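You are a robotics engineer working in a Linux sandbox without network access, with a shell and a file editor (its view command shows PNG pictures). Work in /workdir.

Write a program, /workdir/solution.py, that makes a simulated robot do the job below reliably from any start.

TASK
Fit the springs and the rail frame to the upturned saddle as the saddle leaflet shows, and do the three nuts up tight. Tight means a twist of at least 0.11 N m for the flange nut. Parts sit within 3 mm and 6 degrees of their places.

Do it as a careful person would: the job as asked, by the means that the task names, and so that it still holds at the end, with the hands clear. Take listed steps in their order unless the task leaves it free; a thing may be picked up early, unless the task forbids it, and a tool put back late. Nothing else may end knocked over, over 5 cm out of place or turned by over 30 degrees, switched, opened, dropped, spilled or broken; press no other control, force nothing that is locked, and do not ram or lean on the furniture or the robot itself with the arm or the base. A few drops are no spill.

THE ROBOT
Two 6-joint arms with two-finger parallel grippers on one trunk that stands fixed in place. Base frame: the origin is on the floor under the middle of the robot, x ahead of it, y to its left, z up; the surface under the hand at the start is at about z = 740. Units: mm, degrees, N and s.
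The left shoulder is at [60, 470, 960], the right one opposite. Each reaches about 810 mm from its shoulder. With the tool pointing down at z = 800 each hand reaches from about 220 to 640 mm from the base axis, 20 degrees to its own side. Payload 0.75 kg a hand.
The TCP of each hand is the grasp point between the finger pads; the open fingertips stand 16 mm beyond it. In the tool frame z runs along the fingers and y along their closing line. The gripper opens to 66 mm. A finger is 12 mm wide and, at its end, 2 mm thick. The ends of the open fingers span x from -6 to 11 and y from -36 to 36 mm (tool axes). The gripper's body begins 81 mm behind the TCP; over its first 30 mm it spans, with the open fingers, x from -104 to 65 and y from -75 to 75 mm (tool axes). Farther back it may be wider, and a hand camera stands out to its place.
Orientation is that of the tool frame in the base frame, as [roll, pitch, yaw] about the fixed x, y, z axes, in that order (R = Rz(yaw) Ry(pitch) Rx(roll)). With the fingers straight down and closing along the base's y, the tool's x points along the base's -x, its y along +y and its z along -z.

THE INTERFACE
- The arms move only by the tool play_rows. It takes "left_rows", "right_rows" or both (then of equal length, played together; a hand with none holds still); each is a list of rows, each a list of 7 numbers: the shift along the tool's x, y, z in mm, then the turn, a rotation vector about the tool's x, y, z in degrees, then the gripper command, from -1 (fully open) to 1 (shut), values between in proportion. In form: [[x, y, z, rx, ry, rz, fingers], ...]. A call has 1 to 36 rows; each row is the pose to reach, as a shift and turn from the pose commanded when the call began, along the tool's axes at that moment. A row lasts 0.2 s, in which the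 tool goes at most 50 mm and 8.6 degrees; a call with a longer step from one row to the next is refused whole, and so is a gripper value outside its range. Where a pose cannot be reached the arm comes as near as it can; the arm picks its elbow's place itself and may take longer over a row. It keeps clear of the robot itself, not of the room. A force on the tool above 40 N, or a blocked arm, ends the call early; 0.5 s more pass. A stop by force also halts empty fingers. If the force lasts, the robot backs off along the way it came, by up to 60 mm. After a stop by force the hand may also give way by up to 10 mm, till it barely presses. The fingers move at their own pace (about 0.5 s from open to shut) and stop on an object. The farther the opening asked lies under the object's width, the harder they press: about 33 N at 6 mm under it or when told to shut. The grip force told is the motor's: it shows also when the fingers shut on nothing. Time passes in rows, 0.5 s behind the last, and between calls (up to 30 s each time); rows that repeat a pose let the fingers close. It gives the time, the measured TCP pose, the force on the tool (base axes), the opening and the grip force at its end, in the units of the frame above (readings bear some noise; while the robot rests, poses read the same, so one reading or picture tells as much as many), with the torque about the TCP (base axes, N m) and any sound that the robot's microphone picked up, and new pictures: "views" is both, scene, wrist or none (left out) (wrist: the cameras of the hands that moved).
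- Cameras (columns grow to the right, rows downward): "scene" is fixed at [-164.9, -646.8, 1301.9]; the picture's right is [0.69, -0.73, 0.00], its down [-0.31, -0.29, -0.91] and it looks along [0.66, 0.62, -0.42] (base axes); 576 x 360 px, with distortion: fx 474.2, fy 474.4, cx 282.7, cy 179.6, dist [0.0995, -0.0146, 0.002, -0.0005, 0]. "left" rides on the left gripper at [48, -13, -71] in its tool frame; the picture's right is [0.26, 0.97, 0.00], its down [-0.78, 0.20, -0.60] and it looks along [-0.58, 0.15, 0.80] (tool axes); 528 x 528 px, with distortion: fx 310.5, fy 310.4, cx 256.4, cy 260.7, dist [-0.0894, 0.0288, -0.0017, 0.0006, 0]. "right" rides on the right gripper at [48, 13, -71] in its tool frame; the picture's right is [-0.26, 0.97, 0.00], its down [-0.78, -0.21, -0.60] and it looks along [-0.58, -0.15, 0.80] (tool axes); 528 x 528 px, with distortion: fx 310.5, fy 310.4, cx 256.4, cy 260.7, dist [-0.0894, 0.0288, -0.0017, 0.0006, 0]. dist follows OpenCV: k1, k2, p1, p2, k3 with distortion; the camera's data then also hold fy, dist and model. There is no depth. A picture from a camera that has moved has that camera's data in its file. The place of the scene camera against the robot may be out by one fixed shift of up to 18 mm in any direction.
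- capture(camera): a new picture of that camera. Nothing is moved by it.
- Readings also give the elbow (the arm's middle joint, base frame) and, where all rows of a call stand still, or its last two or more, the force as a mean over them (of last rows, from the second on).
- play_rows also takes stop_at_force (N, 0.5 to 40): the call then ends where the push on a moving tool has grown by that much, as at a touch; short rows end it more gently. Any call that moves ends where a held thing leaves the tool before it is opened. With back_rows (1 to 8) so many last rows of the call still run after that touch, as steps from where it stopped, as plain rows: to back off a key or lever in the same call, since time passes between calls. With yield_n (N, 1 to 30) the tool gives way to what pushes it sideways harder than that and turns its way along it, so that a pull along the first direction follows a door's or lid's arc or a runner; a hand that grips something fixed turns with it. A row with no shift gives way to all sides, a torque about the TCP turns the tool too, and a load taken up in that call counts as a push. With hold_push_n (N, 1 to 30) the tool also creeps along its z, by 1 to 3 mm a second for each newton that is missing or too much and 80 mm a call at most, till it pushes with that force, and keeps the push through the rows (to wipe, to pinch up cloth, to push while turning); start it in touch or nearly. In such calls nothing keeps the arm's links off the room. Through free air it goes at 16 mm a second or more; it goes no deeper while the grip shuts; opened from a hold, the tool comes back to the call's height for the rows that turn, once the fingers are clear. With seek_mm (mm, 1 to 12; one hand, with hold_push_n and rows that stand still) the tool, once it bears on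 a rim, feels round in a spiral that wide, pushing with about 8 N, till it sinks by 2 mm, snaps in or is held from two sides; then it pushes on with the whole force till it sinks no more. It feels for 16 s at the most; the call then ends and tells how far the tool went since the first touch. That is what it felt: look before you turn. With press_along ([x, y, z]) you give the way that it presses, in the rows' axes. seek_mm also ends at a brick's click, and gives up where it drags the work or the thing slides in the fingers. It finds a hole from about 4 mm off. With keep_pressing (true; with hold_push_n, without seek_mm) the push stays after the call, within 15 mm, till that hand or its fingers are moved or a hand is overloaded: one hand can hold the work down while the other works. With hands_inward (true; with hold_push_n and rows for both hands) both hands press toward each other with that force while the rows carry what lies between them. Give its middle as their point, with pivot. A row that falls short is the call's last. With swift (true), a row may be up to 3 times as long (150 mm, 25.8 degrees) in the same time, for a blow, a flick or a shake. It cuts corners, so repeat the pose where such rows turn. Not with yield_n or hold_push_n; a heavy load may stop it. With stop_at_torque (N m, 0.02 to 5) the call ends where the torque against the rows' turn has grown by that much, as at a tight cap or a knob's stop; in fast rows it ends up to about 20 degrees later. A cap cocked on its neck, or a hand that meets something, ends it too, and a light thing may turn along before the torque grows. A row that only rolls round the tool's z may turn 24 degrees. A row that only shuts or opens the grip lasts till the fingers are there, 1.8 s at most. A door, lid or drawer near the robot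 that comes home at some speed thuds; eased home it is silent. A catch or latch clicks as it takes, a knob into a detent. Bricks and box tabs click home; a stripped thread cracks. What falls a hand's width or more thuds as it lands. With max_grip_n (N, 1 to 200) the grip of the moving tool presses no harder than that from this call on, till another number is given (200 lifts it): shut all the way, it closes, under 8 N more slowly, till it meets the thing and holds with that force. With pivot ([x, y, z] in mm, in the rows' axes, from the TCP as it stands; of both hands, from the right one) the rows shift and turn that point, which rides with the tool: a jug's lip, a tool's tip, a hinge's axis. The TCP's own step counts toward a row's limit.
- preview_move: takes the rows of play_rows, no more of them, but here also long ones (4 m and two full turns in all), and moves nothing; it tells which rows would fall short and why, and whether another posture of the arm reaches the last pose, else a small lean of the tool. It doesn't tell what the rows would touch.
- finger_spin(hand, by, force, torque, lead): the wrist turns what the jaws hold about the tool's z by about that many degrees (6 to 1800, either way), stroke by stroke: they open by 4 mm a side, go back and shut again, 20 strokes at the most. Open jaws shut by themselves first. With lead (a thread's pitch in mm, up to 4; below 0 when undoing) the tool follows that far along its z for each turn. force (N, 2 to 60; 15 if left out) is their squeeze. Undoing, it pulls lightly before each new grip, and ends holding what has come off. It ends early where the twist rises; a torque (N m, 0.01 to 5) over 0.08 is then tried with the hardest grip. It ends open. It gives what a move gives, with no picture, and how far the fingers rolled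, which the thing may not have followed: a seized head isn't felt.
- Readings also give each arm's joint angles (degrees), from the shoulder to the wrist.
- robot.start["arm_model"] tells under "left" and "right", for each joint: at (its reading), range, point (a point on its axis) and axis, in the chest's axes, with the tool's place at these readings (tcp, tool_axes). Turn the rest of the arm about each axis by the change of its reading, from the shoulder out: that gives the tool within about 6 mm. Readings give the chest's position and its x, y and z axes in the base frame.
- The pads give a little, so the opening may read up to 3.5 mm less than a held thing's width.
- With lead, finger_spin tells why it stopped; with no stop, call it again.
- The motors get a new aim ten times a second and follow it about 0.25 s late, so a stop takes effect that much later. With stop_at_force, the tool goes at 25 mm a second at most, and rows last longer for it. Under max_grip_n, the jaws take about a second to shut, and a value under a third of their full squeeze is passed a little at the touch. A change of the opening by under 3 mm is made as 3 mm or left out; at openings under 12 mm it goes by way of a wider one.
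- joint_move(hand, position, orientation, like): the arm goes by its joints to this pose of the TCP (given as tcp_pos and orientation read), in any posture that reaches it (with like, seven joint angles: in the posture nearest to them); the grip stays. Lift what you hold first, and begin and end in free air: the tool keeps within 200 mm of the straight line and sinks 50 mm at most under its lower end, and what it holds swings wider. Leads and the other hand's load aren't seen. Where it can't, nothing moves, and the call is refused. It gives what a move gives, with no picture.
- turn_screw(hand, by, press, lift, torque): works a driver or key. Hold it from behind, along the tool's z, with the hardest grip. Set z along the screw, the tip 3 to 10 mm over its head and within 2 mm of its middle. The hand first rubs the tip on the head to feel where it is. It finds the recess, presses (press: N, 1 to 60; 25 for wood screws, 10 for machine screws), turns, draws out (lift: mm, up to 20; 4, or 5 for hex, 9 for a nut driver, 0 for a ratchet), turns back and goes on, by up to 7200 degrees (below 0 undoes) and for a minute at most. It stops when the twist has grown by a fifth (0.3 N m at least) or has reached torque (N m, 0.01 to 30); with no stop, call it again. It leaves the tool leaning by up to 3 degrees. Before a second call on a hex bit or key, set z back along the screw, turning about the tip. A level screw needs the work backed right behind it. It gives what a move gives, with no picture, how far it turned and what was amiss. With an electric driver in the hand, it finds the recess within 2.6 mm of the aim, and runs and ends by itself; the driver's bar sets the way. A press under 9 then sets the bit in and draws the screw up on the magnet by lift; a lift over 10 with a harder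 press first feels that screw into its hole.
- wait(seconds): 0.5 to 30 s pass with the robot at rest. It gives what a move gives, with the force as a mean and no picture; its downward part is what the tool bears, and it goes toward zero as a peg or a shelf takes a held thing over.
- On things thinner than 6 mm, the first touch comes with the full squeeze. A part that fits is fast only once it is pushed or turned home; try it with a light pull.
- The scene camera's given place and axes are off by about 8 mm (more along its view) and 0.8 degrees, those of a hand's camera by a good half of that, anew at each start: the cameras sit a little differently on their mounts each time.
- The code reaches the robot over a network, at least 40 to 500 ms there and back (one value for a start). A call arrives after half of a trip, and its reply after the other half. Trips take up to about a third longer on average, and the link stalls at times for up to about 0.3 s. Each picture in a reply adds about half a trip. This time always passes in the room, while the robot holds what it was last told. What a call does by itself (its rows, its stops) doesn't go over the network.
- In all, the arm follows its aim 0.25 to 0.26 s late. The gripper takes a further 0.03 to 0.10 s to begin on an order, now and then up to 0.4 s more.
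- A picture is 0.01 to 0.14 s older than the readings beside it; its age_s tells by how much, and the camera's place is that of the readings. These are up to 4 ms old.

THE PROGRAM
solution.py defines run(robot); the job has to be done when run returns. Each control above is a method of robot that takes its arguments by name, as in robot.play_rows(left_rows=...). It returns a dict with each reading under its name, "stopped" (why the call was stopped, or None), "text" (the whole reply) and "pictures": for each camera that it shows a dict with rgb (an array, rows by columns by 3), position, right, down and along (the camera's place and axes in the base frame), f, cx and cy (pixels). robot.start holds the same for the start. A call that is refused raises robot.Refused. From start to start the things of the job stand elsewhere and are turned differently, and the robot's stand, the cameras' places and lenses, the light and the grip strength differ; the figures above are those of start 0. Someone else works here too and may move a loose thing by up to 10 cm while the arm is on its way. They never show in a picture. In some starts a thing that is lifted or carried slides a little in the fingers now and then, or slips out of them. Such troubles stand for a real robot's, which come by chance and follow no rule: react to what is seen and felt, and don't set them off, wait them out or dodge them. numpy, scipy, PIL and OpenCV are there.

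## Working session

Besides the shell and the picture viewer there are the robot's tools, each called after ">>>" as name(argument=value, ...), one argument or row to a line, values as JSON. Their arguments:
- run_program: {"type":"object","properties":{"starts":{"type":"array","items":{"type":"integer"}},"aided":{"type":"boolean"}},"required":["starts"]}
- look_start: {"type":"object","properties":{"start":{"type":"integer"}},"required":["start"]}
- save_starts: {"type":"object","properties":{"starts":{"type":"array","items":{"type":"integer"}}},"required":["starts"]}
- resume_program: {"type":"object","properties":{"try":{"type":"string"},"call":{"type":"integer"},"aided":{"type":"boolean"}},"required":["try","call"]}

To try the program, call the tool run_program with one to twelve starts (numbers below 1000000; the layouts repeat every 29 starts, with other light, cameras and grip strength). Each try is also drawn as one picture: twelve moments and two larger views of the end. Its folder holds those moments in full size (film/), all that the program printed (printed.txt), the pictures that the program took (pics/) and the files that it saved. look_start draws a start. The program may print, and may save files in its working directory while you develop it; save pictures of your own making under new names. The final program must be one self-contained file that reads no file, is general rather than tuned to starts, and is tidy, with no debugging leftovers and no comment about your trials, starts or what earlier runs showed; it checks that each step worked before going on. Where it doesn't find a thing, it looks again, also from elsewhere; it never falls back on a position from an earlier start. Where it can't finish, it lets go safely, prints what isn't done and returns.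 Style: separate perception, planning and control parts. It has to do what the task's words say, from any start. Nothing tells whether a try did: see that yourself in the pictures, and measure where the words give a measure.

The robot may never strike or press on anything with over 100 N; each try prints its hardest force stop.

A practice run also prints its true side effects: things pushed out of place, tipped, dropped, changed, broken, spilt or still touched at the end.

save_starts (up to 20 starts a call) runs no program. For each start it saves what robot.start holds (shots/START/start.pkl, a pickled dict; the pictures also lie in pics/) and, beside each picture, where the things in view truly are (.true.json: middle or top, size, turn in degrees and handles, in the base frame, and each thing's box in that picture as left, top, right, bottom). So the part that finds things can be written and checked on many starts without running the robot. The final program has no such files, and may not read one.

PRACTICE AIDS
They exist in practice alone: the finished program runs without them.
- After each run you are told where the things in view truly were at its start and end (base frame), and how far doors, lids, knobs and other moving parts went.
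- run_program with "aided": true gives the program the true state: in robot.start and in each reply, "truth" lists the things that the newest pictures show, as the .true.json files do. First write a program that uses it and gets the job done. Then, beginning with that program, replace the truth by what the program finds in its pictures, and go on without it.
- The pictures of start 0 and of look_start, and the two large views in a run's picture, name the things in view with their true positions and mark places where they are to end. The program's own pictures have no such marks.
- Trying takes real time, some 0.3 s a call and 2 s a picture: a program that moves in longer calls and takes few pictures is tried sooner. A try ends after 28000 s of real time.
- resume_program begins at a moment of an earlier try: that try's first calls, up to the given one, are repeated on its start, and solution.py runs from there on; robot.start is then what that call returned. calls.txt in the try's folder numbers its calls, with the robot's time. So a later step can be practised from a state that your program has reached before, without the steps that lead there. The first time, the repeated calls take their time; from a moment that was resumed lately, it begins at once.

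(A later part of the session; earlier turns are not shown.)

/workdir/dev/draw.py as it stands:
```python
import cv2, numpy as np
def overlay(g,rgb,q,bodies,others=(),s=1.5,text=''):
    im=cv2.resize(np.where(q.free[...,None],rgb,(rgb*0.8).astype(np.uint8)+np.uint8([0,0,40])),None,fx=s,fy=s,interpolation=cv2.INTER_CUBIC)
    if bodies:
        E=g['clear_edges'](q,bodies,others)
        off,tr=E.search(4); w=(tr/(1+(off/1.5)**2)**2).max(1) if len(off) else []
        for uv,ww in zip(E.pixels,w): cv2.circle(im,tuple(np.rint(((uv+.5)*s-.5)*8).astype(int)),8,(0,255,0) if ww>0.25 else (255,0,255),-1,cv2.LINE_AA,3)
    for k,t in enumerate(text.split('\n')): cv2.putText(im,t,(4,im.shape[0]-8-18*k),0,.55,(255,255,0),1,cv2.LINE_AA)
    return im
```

```bash
cd /workdir; cat src/87_nuts.py src/90_job.py; cat dev/dev_solution.py dev/load.py dev/hooks.py
```

```text
# ======================================================================================
# Control: running a nut down its stud and tightening it
# ======================================================================================


class Tightening:
    """Turns a nut in strokes about its stud, taking a fresh grip on its flats for each."""

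    SEATED, ENOUGH, TARGET = 0.13, 0.2, 0.25     # N m; the reading holds up to 0.07 of the wrist's own friction

    def __init__(self, strokes, nut):
        self.strokes, self.nut, self.arm, self.scene = strokes, nut, strokes.arm, strokes.arm.scene
        tip = min(STUD_TIPS, key=lambda tip: length((tip - nut.place[:3, 3])[:2]))
        self.seat, self.aside, self.yaw = tip[2] - NUT_SEATS, np.zeros(3), strokes.first

    def run(self):
        self._approach()
        sweep, turned, misses = self.strokes.first - self.strokes.last, 0.0, 0
        while turned < 12 * 360 and misses < 6:
            start, careful = self.yaw, self._height < 1.3 * NUT_LEAD
            end = max(self.strokes.last, start - 120) if careful else self.strokes.last
            whole = self._stroke(end, 7.0 if careful else 9.0 + 0.035 * sweep)
            on_flats = NUT_FLATS - 1.5 < self.arm.opening < NUT_FLATS + 3.2
            turned += start - self.yaw
            if on_flats:
                self._nut_turned(start - self.yaw)
            else:
                misses += 1
                self._move_nut(1.5 if self.arm.opening > NUT_FLATS else -1.0, 0)
            if whole and on_flats:
                self._swing_back(look=careful or turned // 200 != (turned - start + self.yaw) // 200)
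            else:
                self._withdraw()
                self._approach()
                if not whole and self._tighten():
                    return self._withdraw()
                misses += not whole
        raise Setback("a flange nut does not come tight")

    # ---- where the nut is

    @property
    def _height(self):
        return self.nut.place[2, 3] - self.seat

    def _move_nut(self, rise, yaw):
        place = self.nut.place
        z = np.clip(place[2, 3] + rise, self.seat, self.seat + NUT_SEATS - NUT_SLIDES + 1)
        self.nut.place = flat_pose(*place[:2, 3], z, bearing(place[:3, 0]) + yaw)
        self.nut.pose = self.scene.saddle.pose @ self.nut.place

    def _nut_turned(self, angle):
        self._move_nut(-NUT_LEAD * angle / 360, self.yaw + 30 - bearing(self.nut.pose[:3, 0]))

    def _sight(self, picture, yaw_doubt):
        fit = fit_body(self.nut, [picture], self.scene.bodies(but=self.nut), np.diag([0.8, 0.8, 0.5, 0.5, 0.5, yaw_doubt]))
        if fit.share > 0.4:
            twist = twist_between(self.nut.pose, fit.pose)
            self.aside = 0.6 * twist[:3] * (1, 1, 0)
            self._move_nut(0, twist[5])

    def _first_flats(self):
        """The first yaw in the hand's swing at which the fingers lie on two flats."""
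        first = self.strokes.first + self.strokes.SPARE
        return first - (first - bearing(self.nut.pose[:3, 0]) - 30) % 60

    # ---- moves

    def _tool(self, yaw, height=0.0):
        return pinch(self.nut.pose[:3, 3] + self.aside + (self.strokes.DEPTH + height) * Z_AXIS, yaw, self.strokes.pitch)

    def _arc(self, end, rise=0.0):
        shares = np.linspace(0, 1, 2 + int(abs(end - self.yaw) / 4))[1:]
        return [self.arm.joints] + [self.arm.joints_for(self._tool(self.yaw + share * (end - self.yaw), share * rise))
                                    for share in shares]

    def _approach(self):
        arm = self.arm
        arm.grip, self.yaw = grip_for(self.strokes.OPENING), self._first_flats()
        arm.travel(self._tool(self.yaw, 24), 8)
        self._sight(arm.go(self._tool(self.yaw, 11), step=8, look=True), 15.0)
        self.yaw = self._first_flats()
        arm.go(self._tool(self.yaw), step=5)
        self._centre()

    def _centre(self):
        for _ in range(2):
            target = self._tool(self.yaw)
            if length((inverse(target) @ self.arm.tool)[:3, 3] * (1, 0.6, 1)) > 2.3:
                self.arm.go(target, step=5, learn=False)

    def _stroke(self, end, swing_step):
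        """Grips and turns. Tells whether the nut gave way all along."""
        middle = (self.yaw + end) / 2
        whole = self.arm.follow(self._arc(end, -NUT_LEAD * (self.yaw - end) / 360), swing_step=swing_step, opening=0,
                                learn=False, swift=True, stop_at_torque=self.SEATED)
        self.yaw = middle + wrapped(bearing(-self.arm.tool[:3, 0]) - middle)
        self.scene.saddle_touched()
        return whole

    def _swing_back(self, look):
        start = self._first_flats()
        if not self.arm.follow(self._arc(start), swing_step=18, opening=self.strokes.OPENING, look=look, swift=True):
            raise Setback(f"the {self.arm.side} arm was stopped at a flange nut")
        self.yaw = start
        if look:
            self._sight(self.arm.see(), 3.0)
        self._centre()

    def _withdraw(self):
        self.arm.set_opening(self.strokes.OPENING)
        self.arm.rise(22)

    def _tighten(self):
        """Turns on by small steps. Tells whether the twist rose high enough."""
        arm, peak = self.arm, 0.0
        arm.set_opening(0)
        for _ in range(8):
            arm.turn_on(arm.joints_for(self._tool(self.yaw - 3)) - arm.joints_for(self._tool(self.yaw)))
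            self.yaw -= 3
            peak = max(peak, arm.twist if arm.opening > NUT_FLATS - 1.5 else 0.0)
            if peak > self.TARGET or (peak > self.ENOUGH and arm.twist < peak - 0.03):
                break
        self.scene.saddle_touched()
        if peak < self.ENOUGH:
            self._withdraw()
            self._approach()
        return peak >= self.ENOUGH


# ======================================================================================
# The job
# ======================================================================================


class Job:
    PATIENCE = 8        # setbacks in one step
    OVERVIEWS = [(450, 40), (450, -80), (450, 160), (520, 0), (400, -40)]       # base frame
    SIGHTS = {"left": [(-120, 130), (70, 130), (70, 310), (-120, 330)],
              "right": [(-120, -60), (80, -40), (70, -240), (-100, -300)]}
    CLOSE_SIGHTS = [(x, y) for x, ys in ((-165, range(-360, 361, 144)), (-25, range(360, -361, -144)),
                                         (115, range(-360, 361, 144))) for y in ys]
    LOOKS = ((FRAME,), (LARGE_SPRING,), (LOWER_CUP, UPPER_CUP), (BRACE,), (NOSE_SPRING,), (NUT,))

    def __init__(self, robot):
        self.scene = Scene()
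        self.arms = [Arm(robot, side, self.scene) for side in ("left", "right")]
        self.steps, self.slack_nuts = leaflet_steps(), []
        self.handling, self.surveyed = None, False

    def undone(self):
        return ([f"the {step.name} is not fitted" for step in self.steps]
                + [f"the {step.name} is not tight" for step, _ in self.slack_nuts])

    def run(self):
        setbacks = 0
        while self.undone() and setbacks < self.PATIENCE:
            try:
                if setbacks:
                    self.recover()
                self.fit_next(setbacks) if self.steps else self.tighten_next()
                setbacks = 0
            except Setback as setback:
                print(f"Setback: {setback}.")
                setbacks, self.surveyed = setbacks + 1, False
        self.stand_clear()

    # ---- looking

    def orient(self, arm):
        """Finds the board from above, if the arm has lost it or not yet seen it."""
        if arm.oriented:
            return
        arm.errors = ArmErrors(arm.linkage, arm.mount, np.eye(4))
        known = [carry(inverse(other.errors.base), (-25, 20, 0))[:2] for other in self.arms if other.oriented]
        for index, (x, y) in enumerate(known + self.OVERVIEWS):
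            tool = viewpoint(arm, np.array([x, y, TABLE_Z + 30]), 330, 20 * (index % 3))
            if tool is not None and not arm.oriented:
                arm.jump(tool)
                arm.look(place=False)
                arm.find_board()
        if not arm.oriented:
            raise Setback("the saddle cannot be found")

    def survey(self, effort):
        """Finds all loose parts anew; looks closer, and from other sides, while one that is needed is missing."""
        pictures = []
        for arm in self.arms:
            self.make_room(arm)
            if not arm.oriented:
                self.orient(arm)
                pictures.append(arm.see())
            pictures += self.view(arm, self.SIGHTS[arm.side], 300, 0)
        self.scene.loose = []
        if not self.discover(pictures):
            for arm, sign in zip(self.arms, (1, -1)):
                self.make_room(arm)
                pictures = pictures[-14:] + self.view(arm, [(x, y) for x, y in self.CLOSE_SIGHTS if sign * y > 0],
                                                      230, (30, -30, 0)[effort % 3])
                if self.discover(pictures):
                    break
        self.surveyed = True

    def view(self, arm, points, distance, turn_by):
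        tools = [viewpoint(arm, np.array([x, y, 10.0]), distance, turn_by) for x, y in points]
        balls = self.scene.obstacles()
        return [arm.travel(tool, 15, look=True) for tool in tools
                if tool is not None and clearance(arm.hand, tool, (FULL_OPENING,), balls) > 15]

    def missing(self, kinds):
        return sum(step.kind in kinds for step in self.steps) - sum(part.kind in kinds for part in self.scene.loose)

    def discover(self, pictures):
        for kinds in self.LOOKS:
            if self.missing(kinds) > 0:
                self.scene.discover(kinds, pictures, Scene.LOW, Scene.HIGH, self.missing(kinds))
        return all(self.missing(kinds) <= 0 for kinds in self.LOOKS)

    # ---- working

    def fit_next(self, effort):
        step = self.steps[0]
        if not self.surveyed or not any(part.kind is step.kind for part in self.scene.loose):
            self.survey(effort)
        for _ in range(4):
            parts = [part for part in self.scene.loose if part.kind is step.kind]
            plan = plan_move(self.scene, self.arms, parts, raised(self.scene.saddle.pose @ step.place, step.drop),
                             step.gates[0] + 12)
            if plan is None:
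                raise Setback(f"the {step.kind.name} cannot be {'reached' if parts else 'found'}")
            move, direct = plan
            self.make_room(move.arm)
            self.handling = Handling(move)
            self.handling.take()
            if direct:
                self.check_seat(step, self.handling.part, self.handling.put_on(step))
                return
            self.handling.set_down(move.goal)
        raise Setback(f"the {step.kind.name} cannot be brought to its place")

    def check_seat(self, step, part, picture):
        fit = self.scene.refit(part, [picture], 1.5, 2.0, 2.0, 8.0 if part.kind is NUT else 1.0)
        self.steps.remove(step)
        if part.kind is NUT:
            self.slack_nuts.append((step, part))

    def tighten_next(self):
        _, nut = self.slack_nuts[0]
        for arm in self.arms:
            if not arm.oriented:
                self.make_room(arm)
                self.orient(arm)
        strokes = Strokes(self.scene, self.arms, nut)
        if np.isinf(strokes.cost):
            raise Setback("a flange nut cannot be reached")
        self.make_room(strokes.arm)
        Tightening(strokes, nut).run()
        self.slack_nuts.pop(0)

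    # ---- keeping out of the way

    def park(self, arm):
        home = tool_at(np.array([300.0, 380.0 if arm.side == "left" else -380.0, 990.0]), 0)
        if length((arm.linkage.tool(arm.joints) - home)[:3, 3]) < 60:
            return
        if arm.oriented:
            arm.travel(arm.errors.base @ home, 25)
        else:
            arm.jump(arm.errors.base @ home)

    def make_room(self, arm):
        for other in self.arms:
            if other is not arm:
                self.park(other)

    def recover(self):
        """Frees both hands and lifts them clear of the work."""
        for arm in self.arms:
            if arm.held and self.handling.gripped:
                arm.rise(max(125 - (arm.tool @ arm.hold)[2, 3], 5))
                self.orient(arm)
                self.set_aside(arm)
            elif arm.held or arm.grip > 0.9:
                arm.held = None
                arm.set_opening(min(arm.opening + 14, FULL_OPENING))
            if arm.lag.astray or arm.tip[2] < 135:
                arm.rise(max(135 - arm.tip[2], 10))

    def set_aside(self, arm):
        move = self.handling.move

        def cost(berth):
            return berth.leaving[self.arms.index(arm), move.family] + length((berth.where[:3, 3] - arm.tip)[:2]) / 150

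        berths = [berth.examine(self.scene) for berth in sorted(rests(self.scene, self.arms, arm.held), key=cost)[:6]]
        self.handling.set_down(move.goal_at(min(berths + [move.source], key=cost)))

    def stand_clear(self):
        for _ in range(3):
            try:
                self.recover()
                for arm in self.arms:
                    self.park(arm)
                return
            except Setback as setback:
                print(f"Setback: {setback}.")


def run(robot):
    job = Job(robot)
    job.run()
    undone = job.undone()
    print("Not done: " + "; ".join(undone) + "." if undone else "The saddle is assembled and its three nuts are tight.")
import sys; sys.path.insert(0,'/workdir/dev')
import load, hooks; load.load(globals())
open('source.py','w').write(load.source())
run_job=run
def run(robot): hooks.main(globals(),robot)
import glob,sys
def source(upto='99'):
    return ''.join(open(f).read() for f in sorted(glob.glob('/workdir/src/*.py')) if f.split('/')[-1][:2]<=upto)
def load(g,upto='99'):
    for f in sorted(glob.glob('/workdir/src/*.py')):
        if f.split('/')[-1][:2]<=upto: exec(compile(open(f).read(),f,'exec'),g)
# dev-only logging
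import pickle, os, time, sys, cv2, numpy as np
np.set_printoptions(precision=2,suppress=True,linewidth=220)
T0=time.time(); _out=None; _log=None; CALLS=[0]; LAST={}
_print=print
def print(*a):
    global _out
    if _out is None: _out=open('trace.txt','w',buffering=1)
    _print(*a,file=_out)
def log(**e):
    global _log
    if _log is None: _log=open('log.pkl','wb')
    pickle.dump(dict(e,call=CALLS[0]),_log); _log.flush()
def f(v,n=1): return '['+' '.join(f'{x:.{n}f}' for x in np.ravel(v))+']'
def _names(g):
    N={id(v):k for k,v in g.items() if isinstance(v,type) or type(v).__name__ in ('Kind','Hand')}
    for k,v in g.items():
        if type(v).__name__=='Kind': N[id(v.solids)]='solids:'+k
    for k,v in g['HANDS'].items(): N[id(v)]='hand:'+k
    return N
def checkpoint(g,robot,job):
    N=_names(g); N[id(robot)]='robot'
    class P(pickle.Pickler):
        def persistent_id(s,o):
            if type(o).__name__ in ('Picture','Handling') or (isinstance(o,dict) and 'pictures' in o): return 'none'
            return N.get(id(o)) if not (isinstance(o,type) and o.__module__ in ('builtins','numpy')) else None
    P(open(f'ck_{CALLS[0]}.pkl','wb')).dump(job)
def restore(g,robot,path):
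    class U(pickle.Unpickler):
        def persistent_load(s,k): return robot if k=='robot' else None if k=='none' else g[k[7:]].solids if k.startswith('solids:') else g['HANDS'][k[5:]] if k.startswith('hand:') else g[k]
    return U(open(path,'rb')).load()
class Counted:
    def __init__(s,r): s.r=r; s.start=r.start; s.Refused=r.Refused
    def __getattr__(s,k):
        fn=getattr(s.r,k)
        def call(**a):
            CALLS[0]+=1; r=fn(**a); LAST['t']=r.get('time',0)
            if r.get('truth'): LAST['truth']=r['truth']
            head=r['text'].split('time:')[0].strip().replace('\n',' ')
            extra=[l for l in r['text'].split('\n') if 'sound' in l.lower() or 'heard' in l.lower()]
            if r['stopped'] or extra or 'hold_push_n' in a or 'reach' in head: print(f'   c{CALLS[0]} TEXT',{k:v for k,v in a.items() if 'rows' not in k},r['stopped'],'|',head[:400],extra)
            log(kind='call',control=k,args=a,reply={k:v for k,v in r.items() if k!='pictures'})
            return r
        return call
def wrap(cls,name,before=None,after=None):
    fn=getattr(cls,name)
    def w(s,*a,**k):
        if before: before(s,*a,**k)
        r=fn(s,*a,**k)
        if after: after(s,r,*a,**k)
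        return r
    setattr(cls,name,w)
def install(g):
    Arm,Job,H,T=g['Arm'],g['Job'],g['Handling'],g['Tightening']; st={}; tb,inv=g['twist_between'],g['inverse']
    def head(): return f"c{CALLS[0]} t{LAST.get('t',0):.0f} rt{time.time()-T0:.0f}"
    def followed(s,ok,path,**o):
        r=s.reply; k=s.side; e=tb(s.tool_for(path[-1]),s.tool)
        print(f"  {k[0]} {head()} tip {f(s.tip)} err {f(e)} q {f(s.joints,0)} F {f(r[k+'_force'],0)} tw {s.twist:.2f} op {s.opening}"+('' if ok else ' STOPPED'))
    wrap(Arm,'follow',after=followed)
    wrap(Arm,'turn_on',after=lambda s,r,c: print(f"  turn_on {head()} tw {s.twist:.2f} op {s.opening} yaw {g['bearing'](-s.tool[:3,0]):.1f} F {f(s.reply[s.side+'_force'],0)}"))
    wrap(Arm,'set_opening',after=lambda s,r,o: print(f"  set_opening {o} {head()} -> {s.opening} gf {s.reply[s.side+'_grasp_force']}"))
    wrap(Arm,'jump',after=lambda s,r,o: print(f"  jump {s.side[0]} {head()} tip {f(s.tip)} err {f(tb(o,s.tool))}"))
    wrap(g['Scene'],'locate_camera',after=lambda s,r,*a,**k: st.update(fit=r))
    def seen(s,q):
        ft=st['fit']; q.n=CALLS[0]; d=tb(ft.starts[0]@inv(s.mount),ft.pose@inv(s.mount))
        print(f"  see#{q.n} {s.side} share {ft.share:.2f} n {ft.count} d {f(d)} |u| {np.linalg.norm(ft.steps):.1f} sd {f(np.sqrt(np.diag(ft.covariance))[:3],2)} saddle {f(tb(g['SADDLE_ON_BOARD'],s.scene.saddle.pose)[[0,1,5]])}")
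        log(kind='see',side=s.side,pose=q.pose,start=ft.starts[0],spread=ft.spread,share=ft.share,mount=s.mount,opening=s.opening,joints=s.joints,wood=q.wood,
            hold=s.hold,held=s.held.kind.name if s.held else None,saddle=s.scene.saddle.pose,parts=[(p.kind.name,p.pose,p in s.scene.fitted) for p in s.scene.loose+s.scene.fitted])
    wrap(Arm,'see',after=seen)
    fb=g['fit_body']
    def fit_body(body,pictures,others,spread):
        ft=fb(body,pictures,others,spread); chain=[sys._getframe(k).f_code.co_name for k in (1,2,3,4)]
        if 'discover' not in chain:
            name=[v.name for k,v in g.items() if type(v).__name__=='Kind' and v.solids is body.solids]
            print(f"    fit({chain[1]}) #{getattr(pictures[0],'n','?')} share {ft.share:.2f} n {ft.count} d {f(tb(body.pose,ft.pose))} at {f(ft.pose[:3,3])} tilt {f(ft.pose[:2,2]*57.3)}")
            log(kind='fit',n=getattr(pictures[0],'n',None),pose=ft.pose,start=body.pose,name=name,share=ft.share,by=chain[1])
        return ft
    g['fit_body']=fit_body
    def found(s,r,*a,**k):
        for p in r: print('  FOUND',p.kind.name,f(p.pose[:3,3]),f(g['rotvec_of'](p.pose),0))
    wrap(g['Scene'],'discover',after=found)
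    def step(name):
        def before(s,*a):
            print(f'STEP {name}',s.steps[0].name if s.steps else len(s.slack_nuts),head()); checkpoint(g,s.arms[0].robot,s)
        return before
    wrap(Job,'fit_next',before=step('fit')); wrap(Job,'tighten_next',before=step('tighten'))
    for n in ('survey','recover','stand_clear'): wrap(Job,n,before=lambda s,*a,n=n: print('JOB',n,head()))
    def planned(s,r,m):
        w=m.source.arms.index(m.arm); A,B=m.source.where@m.grip,m.goal@m.grip; ab=g['angle_between']; Z=g['Z_AXIS']
        print(f"PLAN {s.kind.name} {m.arm.side} cost {m.source.taking[w,m.family]:.1f}+{m.target.leaving[w,m.family]:.1f} pitch {ab(A[:3,2],-Z):.0f}->{ab(B[:3,2],-Z):.0f} yaw {g['bearing'](-A[:3,0]):.0f}->{g['bearing'](-B[:3,0]):.0f} from {f(m.source.where[:3,3])} to {f(m.goal[:3,3])}")
    wrap(H,'__init__',after=planned)
    def held(s,r,*a):
        if s.place is not None: print(f"    IN HAND hold {f(tb(inv(s.move.grip),s.arm.hold))} miss {f(tb(s.arm.tool@s.arm.hold,s._goal(0)))}")
        else: print(f"    IN HAND hold {f(tb(inv(s.move.grip),s.arm.hold))}")
    wrap(H,'_find_in_hand',after=held)
    for n in ('_align','_thread','_lower','_let_go'): wrap(H,n,before=lambda s,*a,n=n: print(' ',n,a))
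    wrap(T,'__init__',after=lambda s,r,k,n: print(f'STROKES {k.arm.side} pitch {k.pitch} {k.first:.0f}..{k.last:.0f} cost {k.cost:.1f} nut {f(n.place[:3,3])}'))
    wrap(T,'_stroke',after=lambda s,r,*a: print(f'  STROKE whole {r} yaw {s.yaw:.0f} height {s._height:.2f} aside {f(s.aside[:2])}'))
    wrap(T,'_tighten',before=lambda s: print('  TIGHTEN'),after=lambda s,r: print('  TIGHT',r))
    def say(*a): print('SAY',head(),*a); _print(f'c{CALLS[0]}',*a)
    g['print']=say
def main(g,robot):
    install(g); R=Counted(robot)
    try:
        if robot.start.get('time',0)>0:
            path=open('/workdir/tmp/resume.txt').read().strip(); CALLS[0]=int(path.split('ck_')[1].split('.')[0])
            job=restore(g,R,path)
            for A in job.arms: A.reply=robot.start; A.finger_views=[None]*6
            if os.path.exists('/workdir/tmp/resume.py'): exec(open('/workdir/tmp/resume.py').read(),g,dict(job=job))
            job.run(); _print('undone',job.undone())
        else: g['run_job'](R)
    finally: _print('real time %.0f'%(time.time()-T0))
```

```bash
cd /workdir; ls; cat dev/t.sh; ls tries 2>/dev/null | tail -8; source dev/t.sh; d=$(ls -d */020_start0 2>/dev/null || find . -maxdepth 2 -name '020*'); echo $d; grep -n "STEP\|SAY\|STROKES\|TIGHT" $d/trace.txt | head -60
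```

```text
dev
old
pics
runs
shots
solution.py
src
start0
tmp
t () 
{ 
    awk -v a="$2" -v b="$3" '{ if (match($0,/ c[0-9]+ /)) c=substr($0,RSTART+2,RLENGTH-3)+0; if (c>=a && c<=b) print }' runs/$1/trace.txt | cut -c1-${4:-175}
}
runs/020_start0
1:STEP fit lower spring cup on the far stud c0 t0 rt2
101:STEP fit lower spring cup on the near stud c33 t110 rt199
143:STEP fit large spring on the far stud c45 t140 rt242
191:STEP fit large spring on the near stud c58 t176 rt292
239:STEP fit upper spring cup on the far stud c71 t208 rt338
301:STEP fit upper spring cup on the near stud c87 t247 rt397
348:STEP fit nose spring on the nose stud c100 t277 rt440
397:STEP fit rail frame c114 t316 rt496
447:STEP fit cross brace c128 t350 rt557
522:STEP fit flange nut on the far stud c148 t399 rt650
619:STEP fit flange nut on the near stud c177 t473 rt775
662:STEP fit flange nut on the nose stud c190 t506 rt829
699:STEP tighten 3 c201 t532 rt883
701:STROKES left pitch 9 20..-100 cost 4.2 nut [60.4 75.6 104.9]
799:  TIGHTEN
817:  TIGHT False
831:  TIGHTEN
839:  TIGHT True
842:STEP tighten 2 c286 t758 rt1474
843:STROKES left pitch 0 71..-169 cost 1.8 nut [-60.0 76.0 104.9]
910:  TIGHTEN
914:  TIGHT True
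917:STEP tighten 1 c321 t900 rt1801
919:STROKES right pitch 0 165..-75 cost 1.8 nut [0.0 -94.1 74.7]
987:  TIGHTEN
993:  TIGHT True
1000:SAY c362 t1052 rt2147 The saddle is assembled and its three nuts are tight.
```

```bash
cd /workdir; cat dev/off.py dev/ov.py dev/t_thread.py
```

```text
import sys,time,pickle,json,glob; sys.path.insert(0,'/workdir/dev')
import load; load.load(globals(),'99')
from draw import overlay
from sheet import sheet
from hooks import f
np.set_printoptions(precision=2,suppress=True,linewidth=200)
KINDS={k.name:k for k in (LOWER_CUP,UPPER_CUP,LARGE_SPRING,NOSE_SPRING,FRAME,BRACE,NUT)}
def rundir(r): return sorted(glob.glob(f'/workdir/runs/{r}*'))[-1] if '_' not in r else '/workdir/runs/%s_start%s'%tuple(r.split('_'))
def getlog(r):
    d=rundir(r); fh=open(d+'/log.pkl','rb'); out=[]
    while True:
        try: out.append(pickle.load(fh))
        except Exception: break
    calls=[e['call'] for e in out if e['kind']=='call' and e['args'].get('views')]
    files=sorted(glob.glob(d+'/pics/*t.png'),key=lambda p:int(p.split('/')[-1].split('_')[0]))[-len(calls):]
    M=dict(zip(calls,files))
    for e in out: e['stem']=M.get(e['call'],'')[:-4]
    return out
def mkpic(e):
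    stem=e['stem']
    d=json.load(open(stem+'.json')); d['rgb']=np.ascontiguousarray(cv2.imread(stem+'.png')[...,::-1]); q=Picture(d); q.rgb=d['rgb']; q.pose=e['pose']; q.wood=e['wood']; q.n=e['call']; q.side=e['side']
    q.free=free_of_fingers(q,e['mount'],e['opening']); q.e=e; return q
def mkscene(e):
    S=Scene(); S.saddle.pose=e['saddle']
    for n,P,fitted in e['parts']:
        p=Part(KINDS[n],P); (S.fitted if fitted else S.loose).append(p)
        if fitted: p.place=inverse(S.saddle.pose)@P
    return S
def heldof(e): return [Part(KINDS[e['held']],e['pose']@inverse(e['mount'])@e['hold'])] if e['held'] else []
def pics(r,ns=None): return [mkpic(e) for e in getlog(r) if e['kind']=='see' and (ns is None or e['call'] in ns)]
def truth(k):
    T={}
    for fn in glob.glob(f'/workdir/shots/{k%29}/pics/*.true.json'):
        for t in json.load(open(fn))['things']: T[(t['name'],tuple(t['centre']))]=t
    B=[np.array(c) for n,c in T if n=='saddle board'][0]; B[2]=749
    return [(n,np.array(c)-B,t.get('yaw'),t.get('tilt')) for (n,c),t in T.items()]
def zoom(q,bodies,others,c,r,size=300,text=''):
    d=length(q.eye-c); u=q.project(np.array(c,float)); s=size/(2*310*r/d)
    M=np.array([[s,0,size/2-s*u[0]],[0,s,size/2-s*u[1]]]); im=cv2.warpAffine(q.rgb,M,(size,size),flags=cv2.INTER_CUBIC)
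    if bodies:
        E=clear_edges(q,bodies,others); off,tr=E.search(4)
        for k in range(len(off)):
            w=tr[k]/(1+(off[k]/1.5)**2)**2; p=M@np.r_[E.pixels[k],1]
            cv2.circle(im,tuple(np.rint(p*8).astype(int)),10,(0,255,0) if w.max()>.25 else (255,0,255),-1,cv2.LINE_AA,3)
            if tr[k,0]>0.3: cv2.line(im,tuple(np.rint(p*8).astype(int)),tuple(np.rint(M@np.r_[E.pixels[k]+off[k,0]*E.across[k],1]*8).astype(int)),(255,0,0),1,cv2.LINE_AA,3)
    cv2.putText(im,f'{q.n} d{d:.0f} {text}',(3,14),0,.45,(255,255,0),1,cv2.LINE_AA); return im
def tile(ims,cols,path='/workdir/tmp/a.png'):
    ims=list(ims); ims+=[np.zeros_like(ims[0])]*(-len(ims)%cols)
    cv2.imwrite(path,np.vstack([np.hstack(ims[k:k+cols]) for k in range(0,len(ims),cols)])[...,::-1])
# ov.py RUN call... [raw]
from off import *
raw='raw' in sys.argv; ns=[int(a) for a in sys.argv[2:] if a.isdigit()]; s=1.0 if len(ns)>2 else 1.4
tile([overlay(globals(),q.rgb,q,[] if raw else mkscene(q.e).bodies()+heldof(q.e),s=s,text=f"#{q.n} {q.e['share']:.2f}") for q in pics(sys.argv[1],ns)],min(3,len(ns)))
import sys,re,glob,numpy as np
def vec(s): return np.array([float(x) for x in s.split()])
for d in sorted(glob.glob(f'/workdir/runs/{sys.argv[1]}*')):
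    L=open(d+'/trace.txt').read().split('\n'); out=[]; gate=None
    for i,l in enumerate(L):
        if l.startswith('PLAN'): m=re.match(r'PLAN (.*) (left|right) cost.*pitch \d+->(\d+) yaw .*->(\S+) from',l); kind,side,pitch,yaw=m.groups(); gate=None
        if '_thread (' in l: gate=float(re.search(r'([\d.]+)\)?,\)',l).group(1)); ms=[]
        if gate is not None and 'miss [' in l: ms.append(vec(re.search(r'miss \[(.*)\]',l).group(1)))
        if gate is not None and ('_lower' in l or 'Setback' in l or ('_align' in l and ms)) and len(ms)>=2:
            y=np.radians(float(yaw)); R=np.array([[np.cos(y),np.sin(y)],[-np.sin(y),np.cos(y)]]); a,b=ms[-2],ms[-1]
            out.append(f"{d[-9:]} {kind[:12]:12} {side[0]} p{pitch:>2} aim(fwd,left) {-(R@a[:2])[0]:5.1f} {-(R@a[:2])[1]:5.1f} h {-a[2]-gate:4.1f} -> {-(R@b[:2])[0]:5.1f} {-(R@b[:2])[1]:5.1f} h {-b[2]-gate:5.1f} {'ok' if '_lower' in l else 'MISS'}")
            ms=[]
            if '_align' not in l: gate=None
    print('\n'.join(o for o in out if len(sys.argv)<3 or re.search(sys.argv[2],o)))
```

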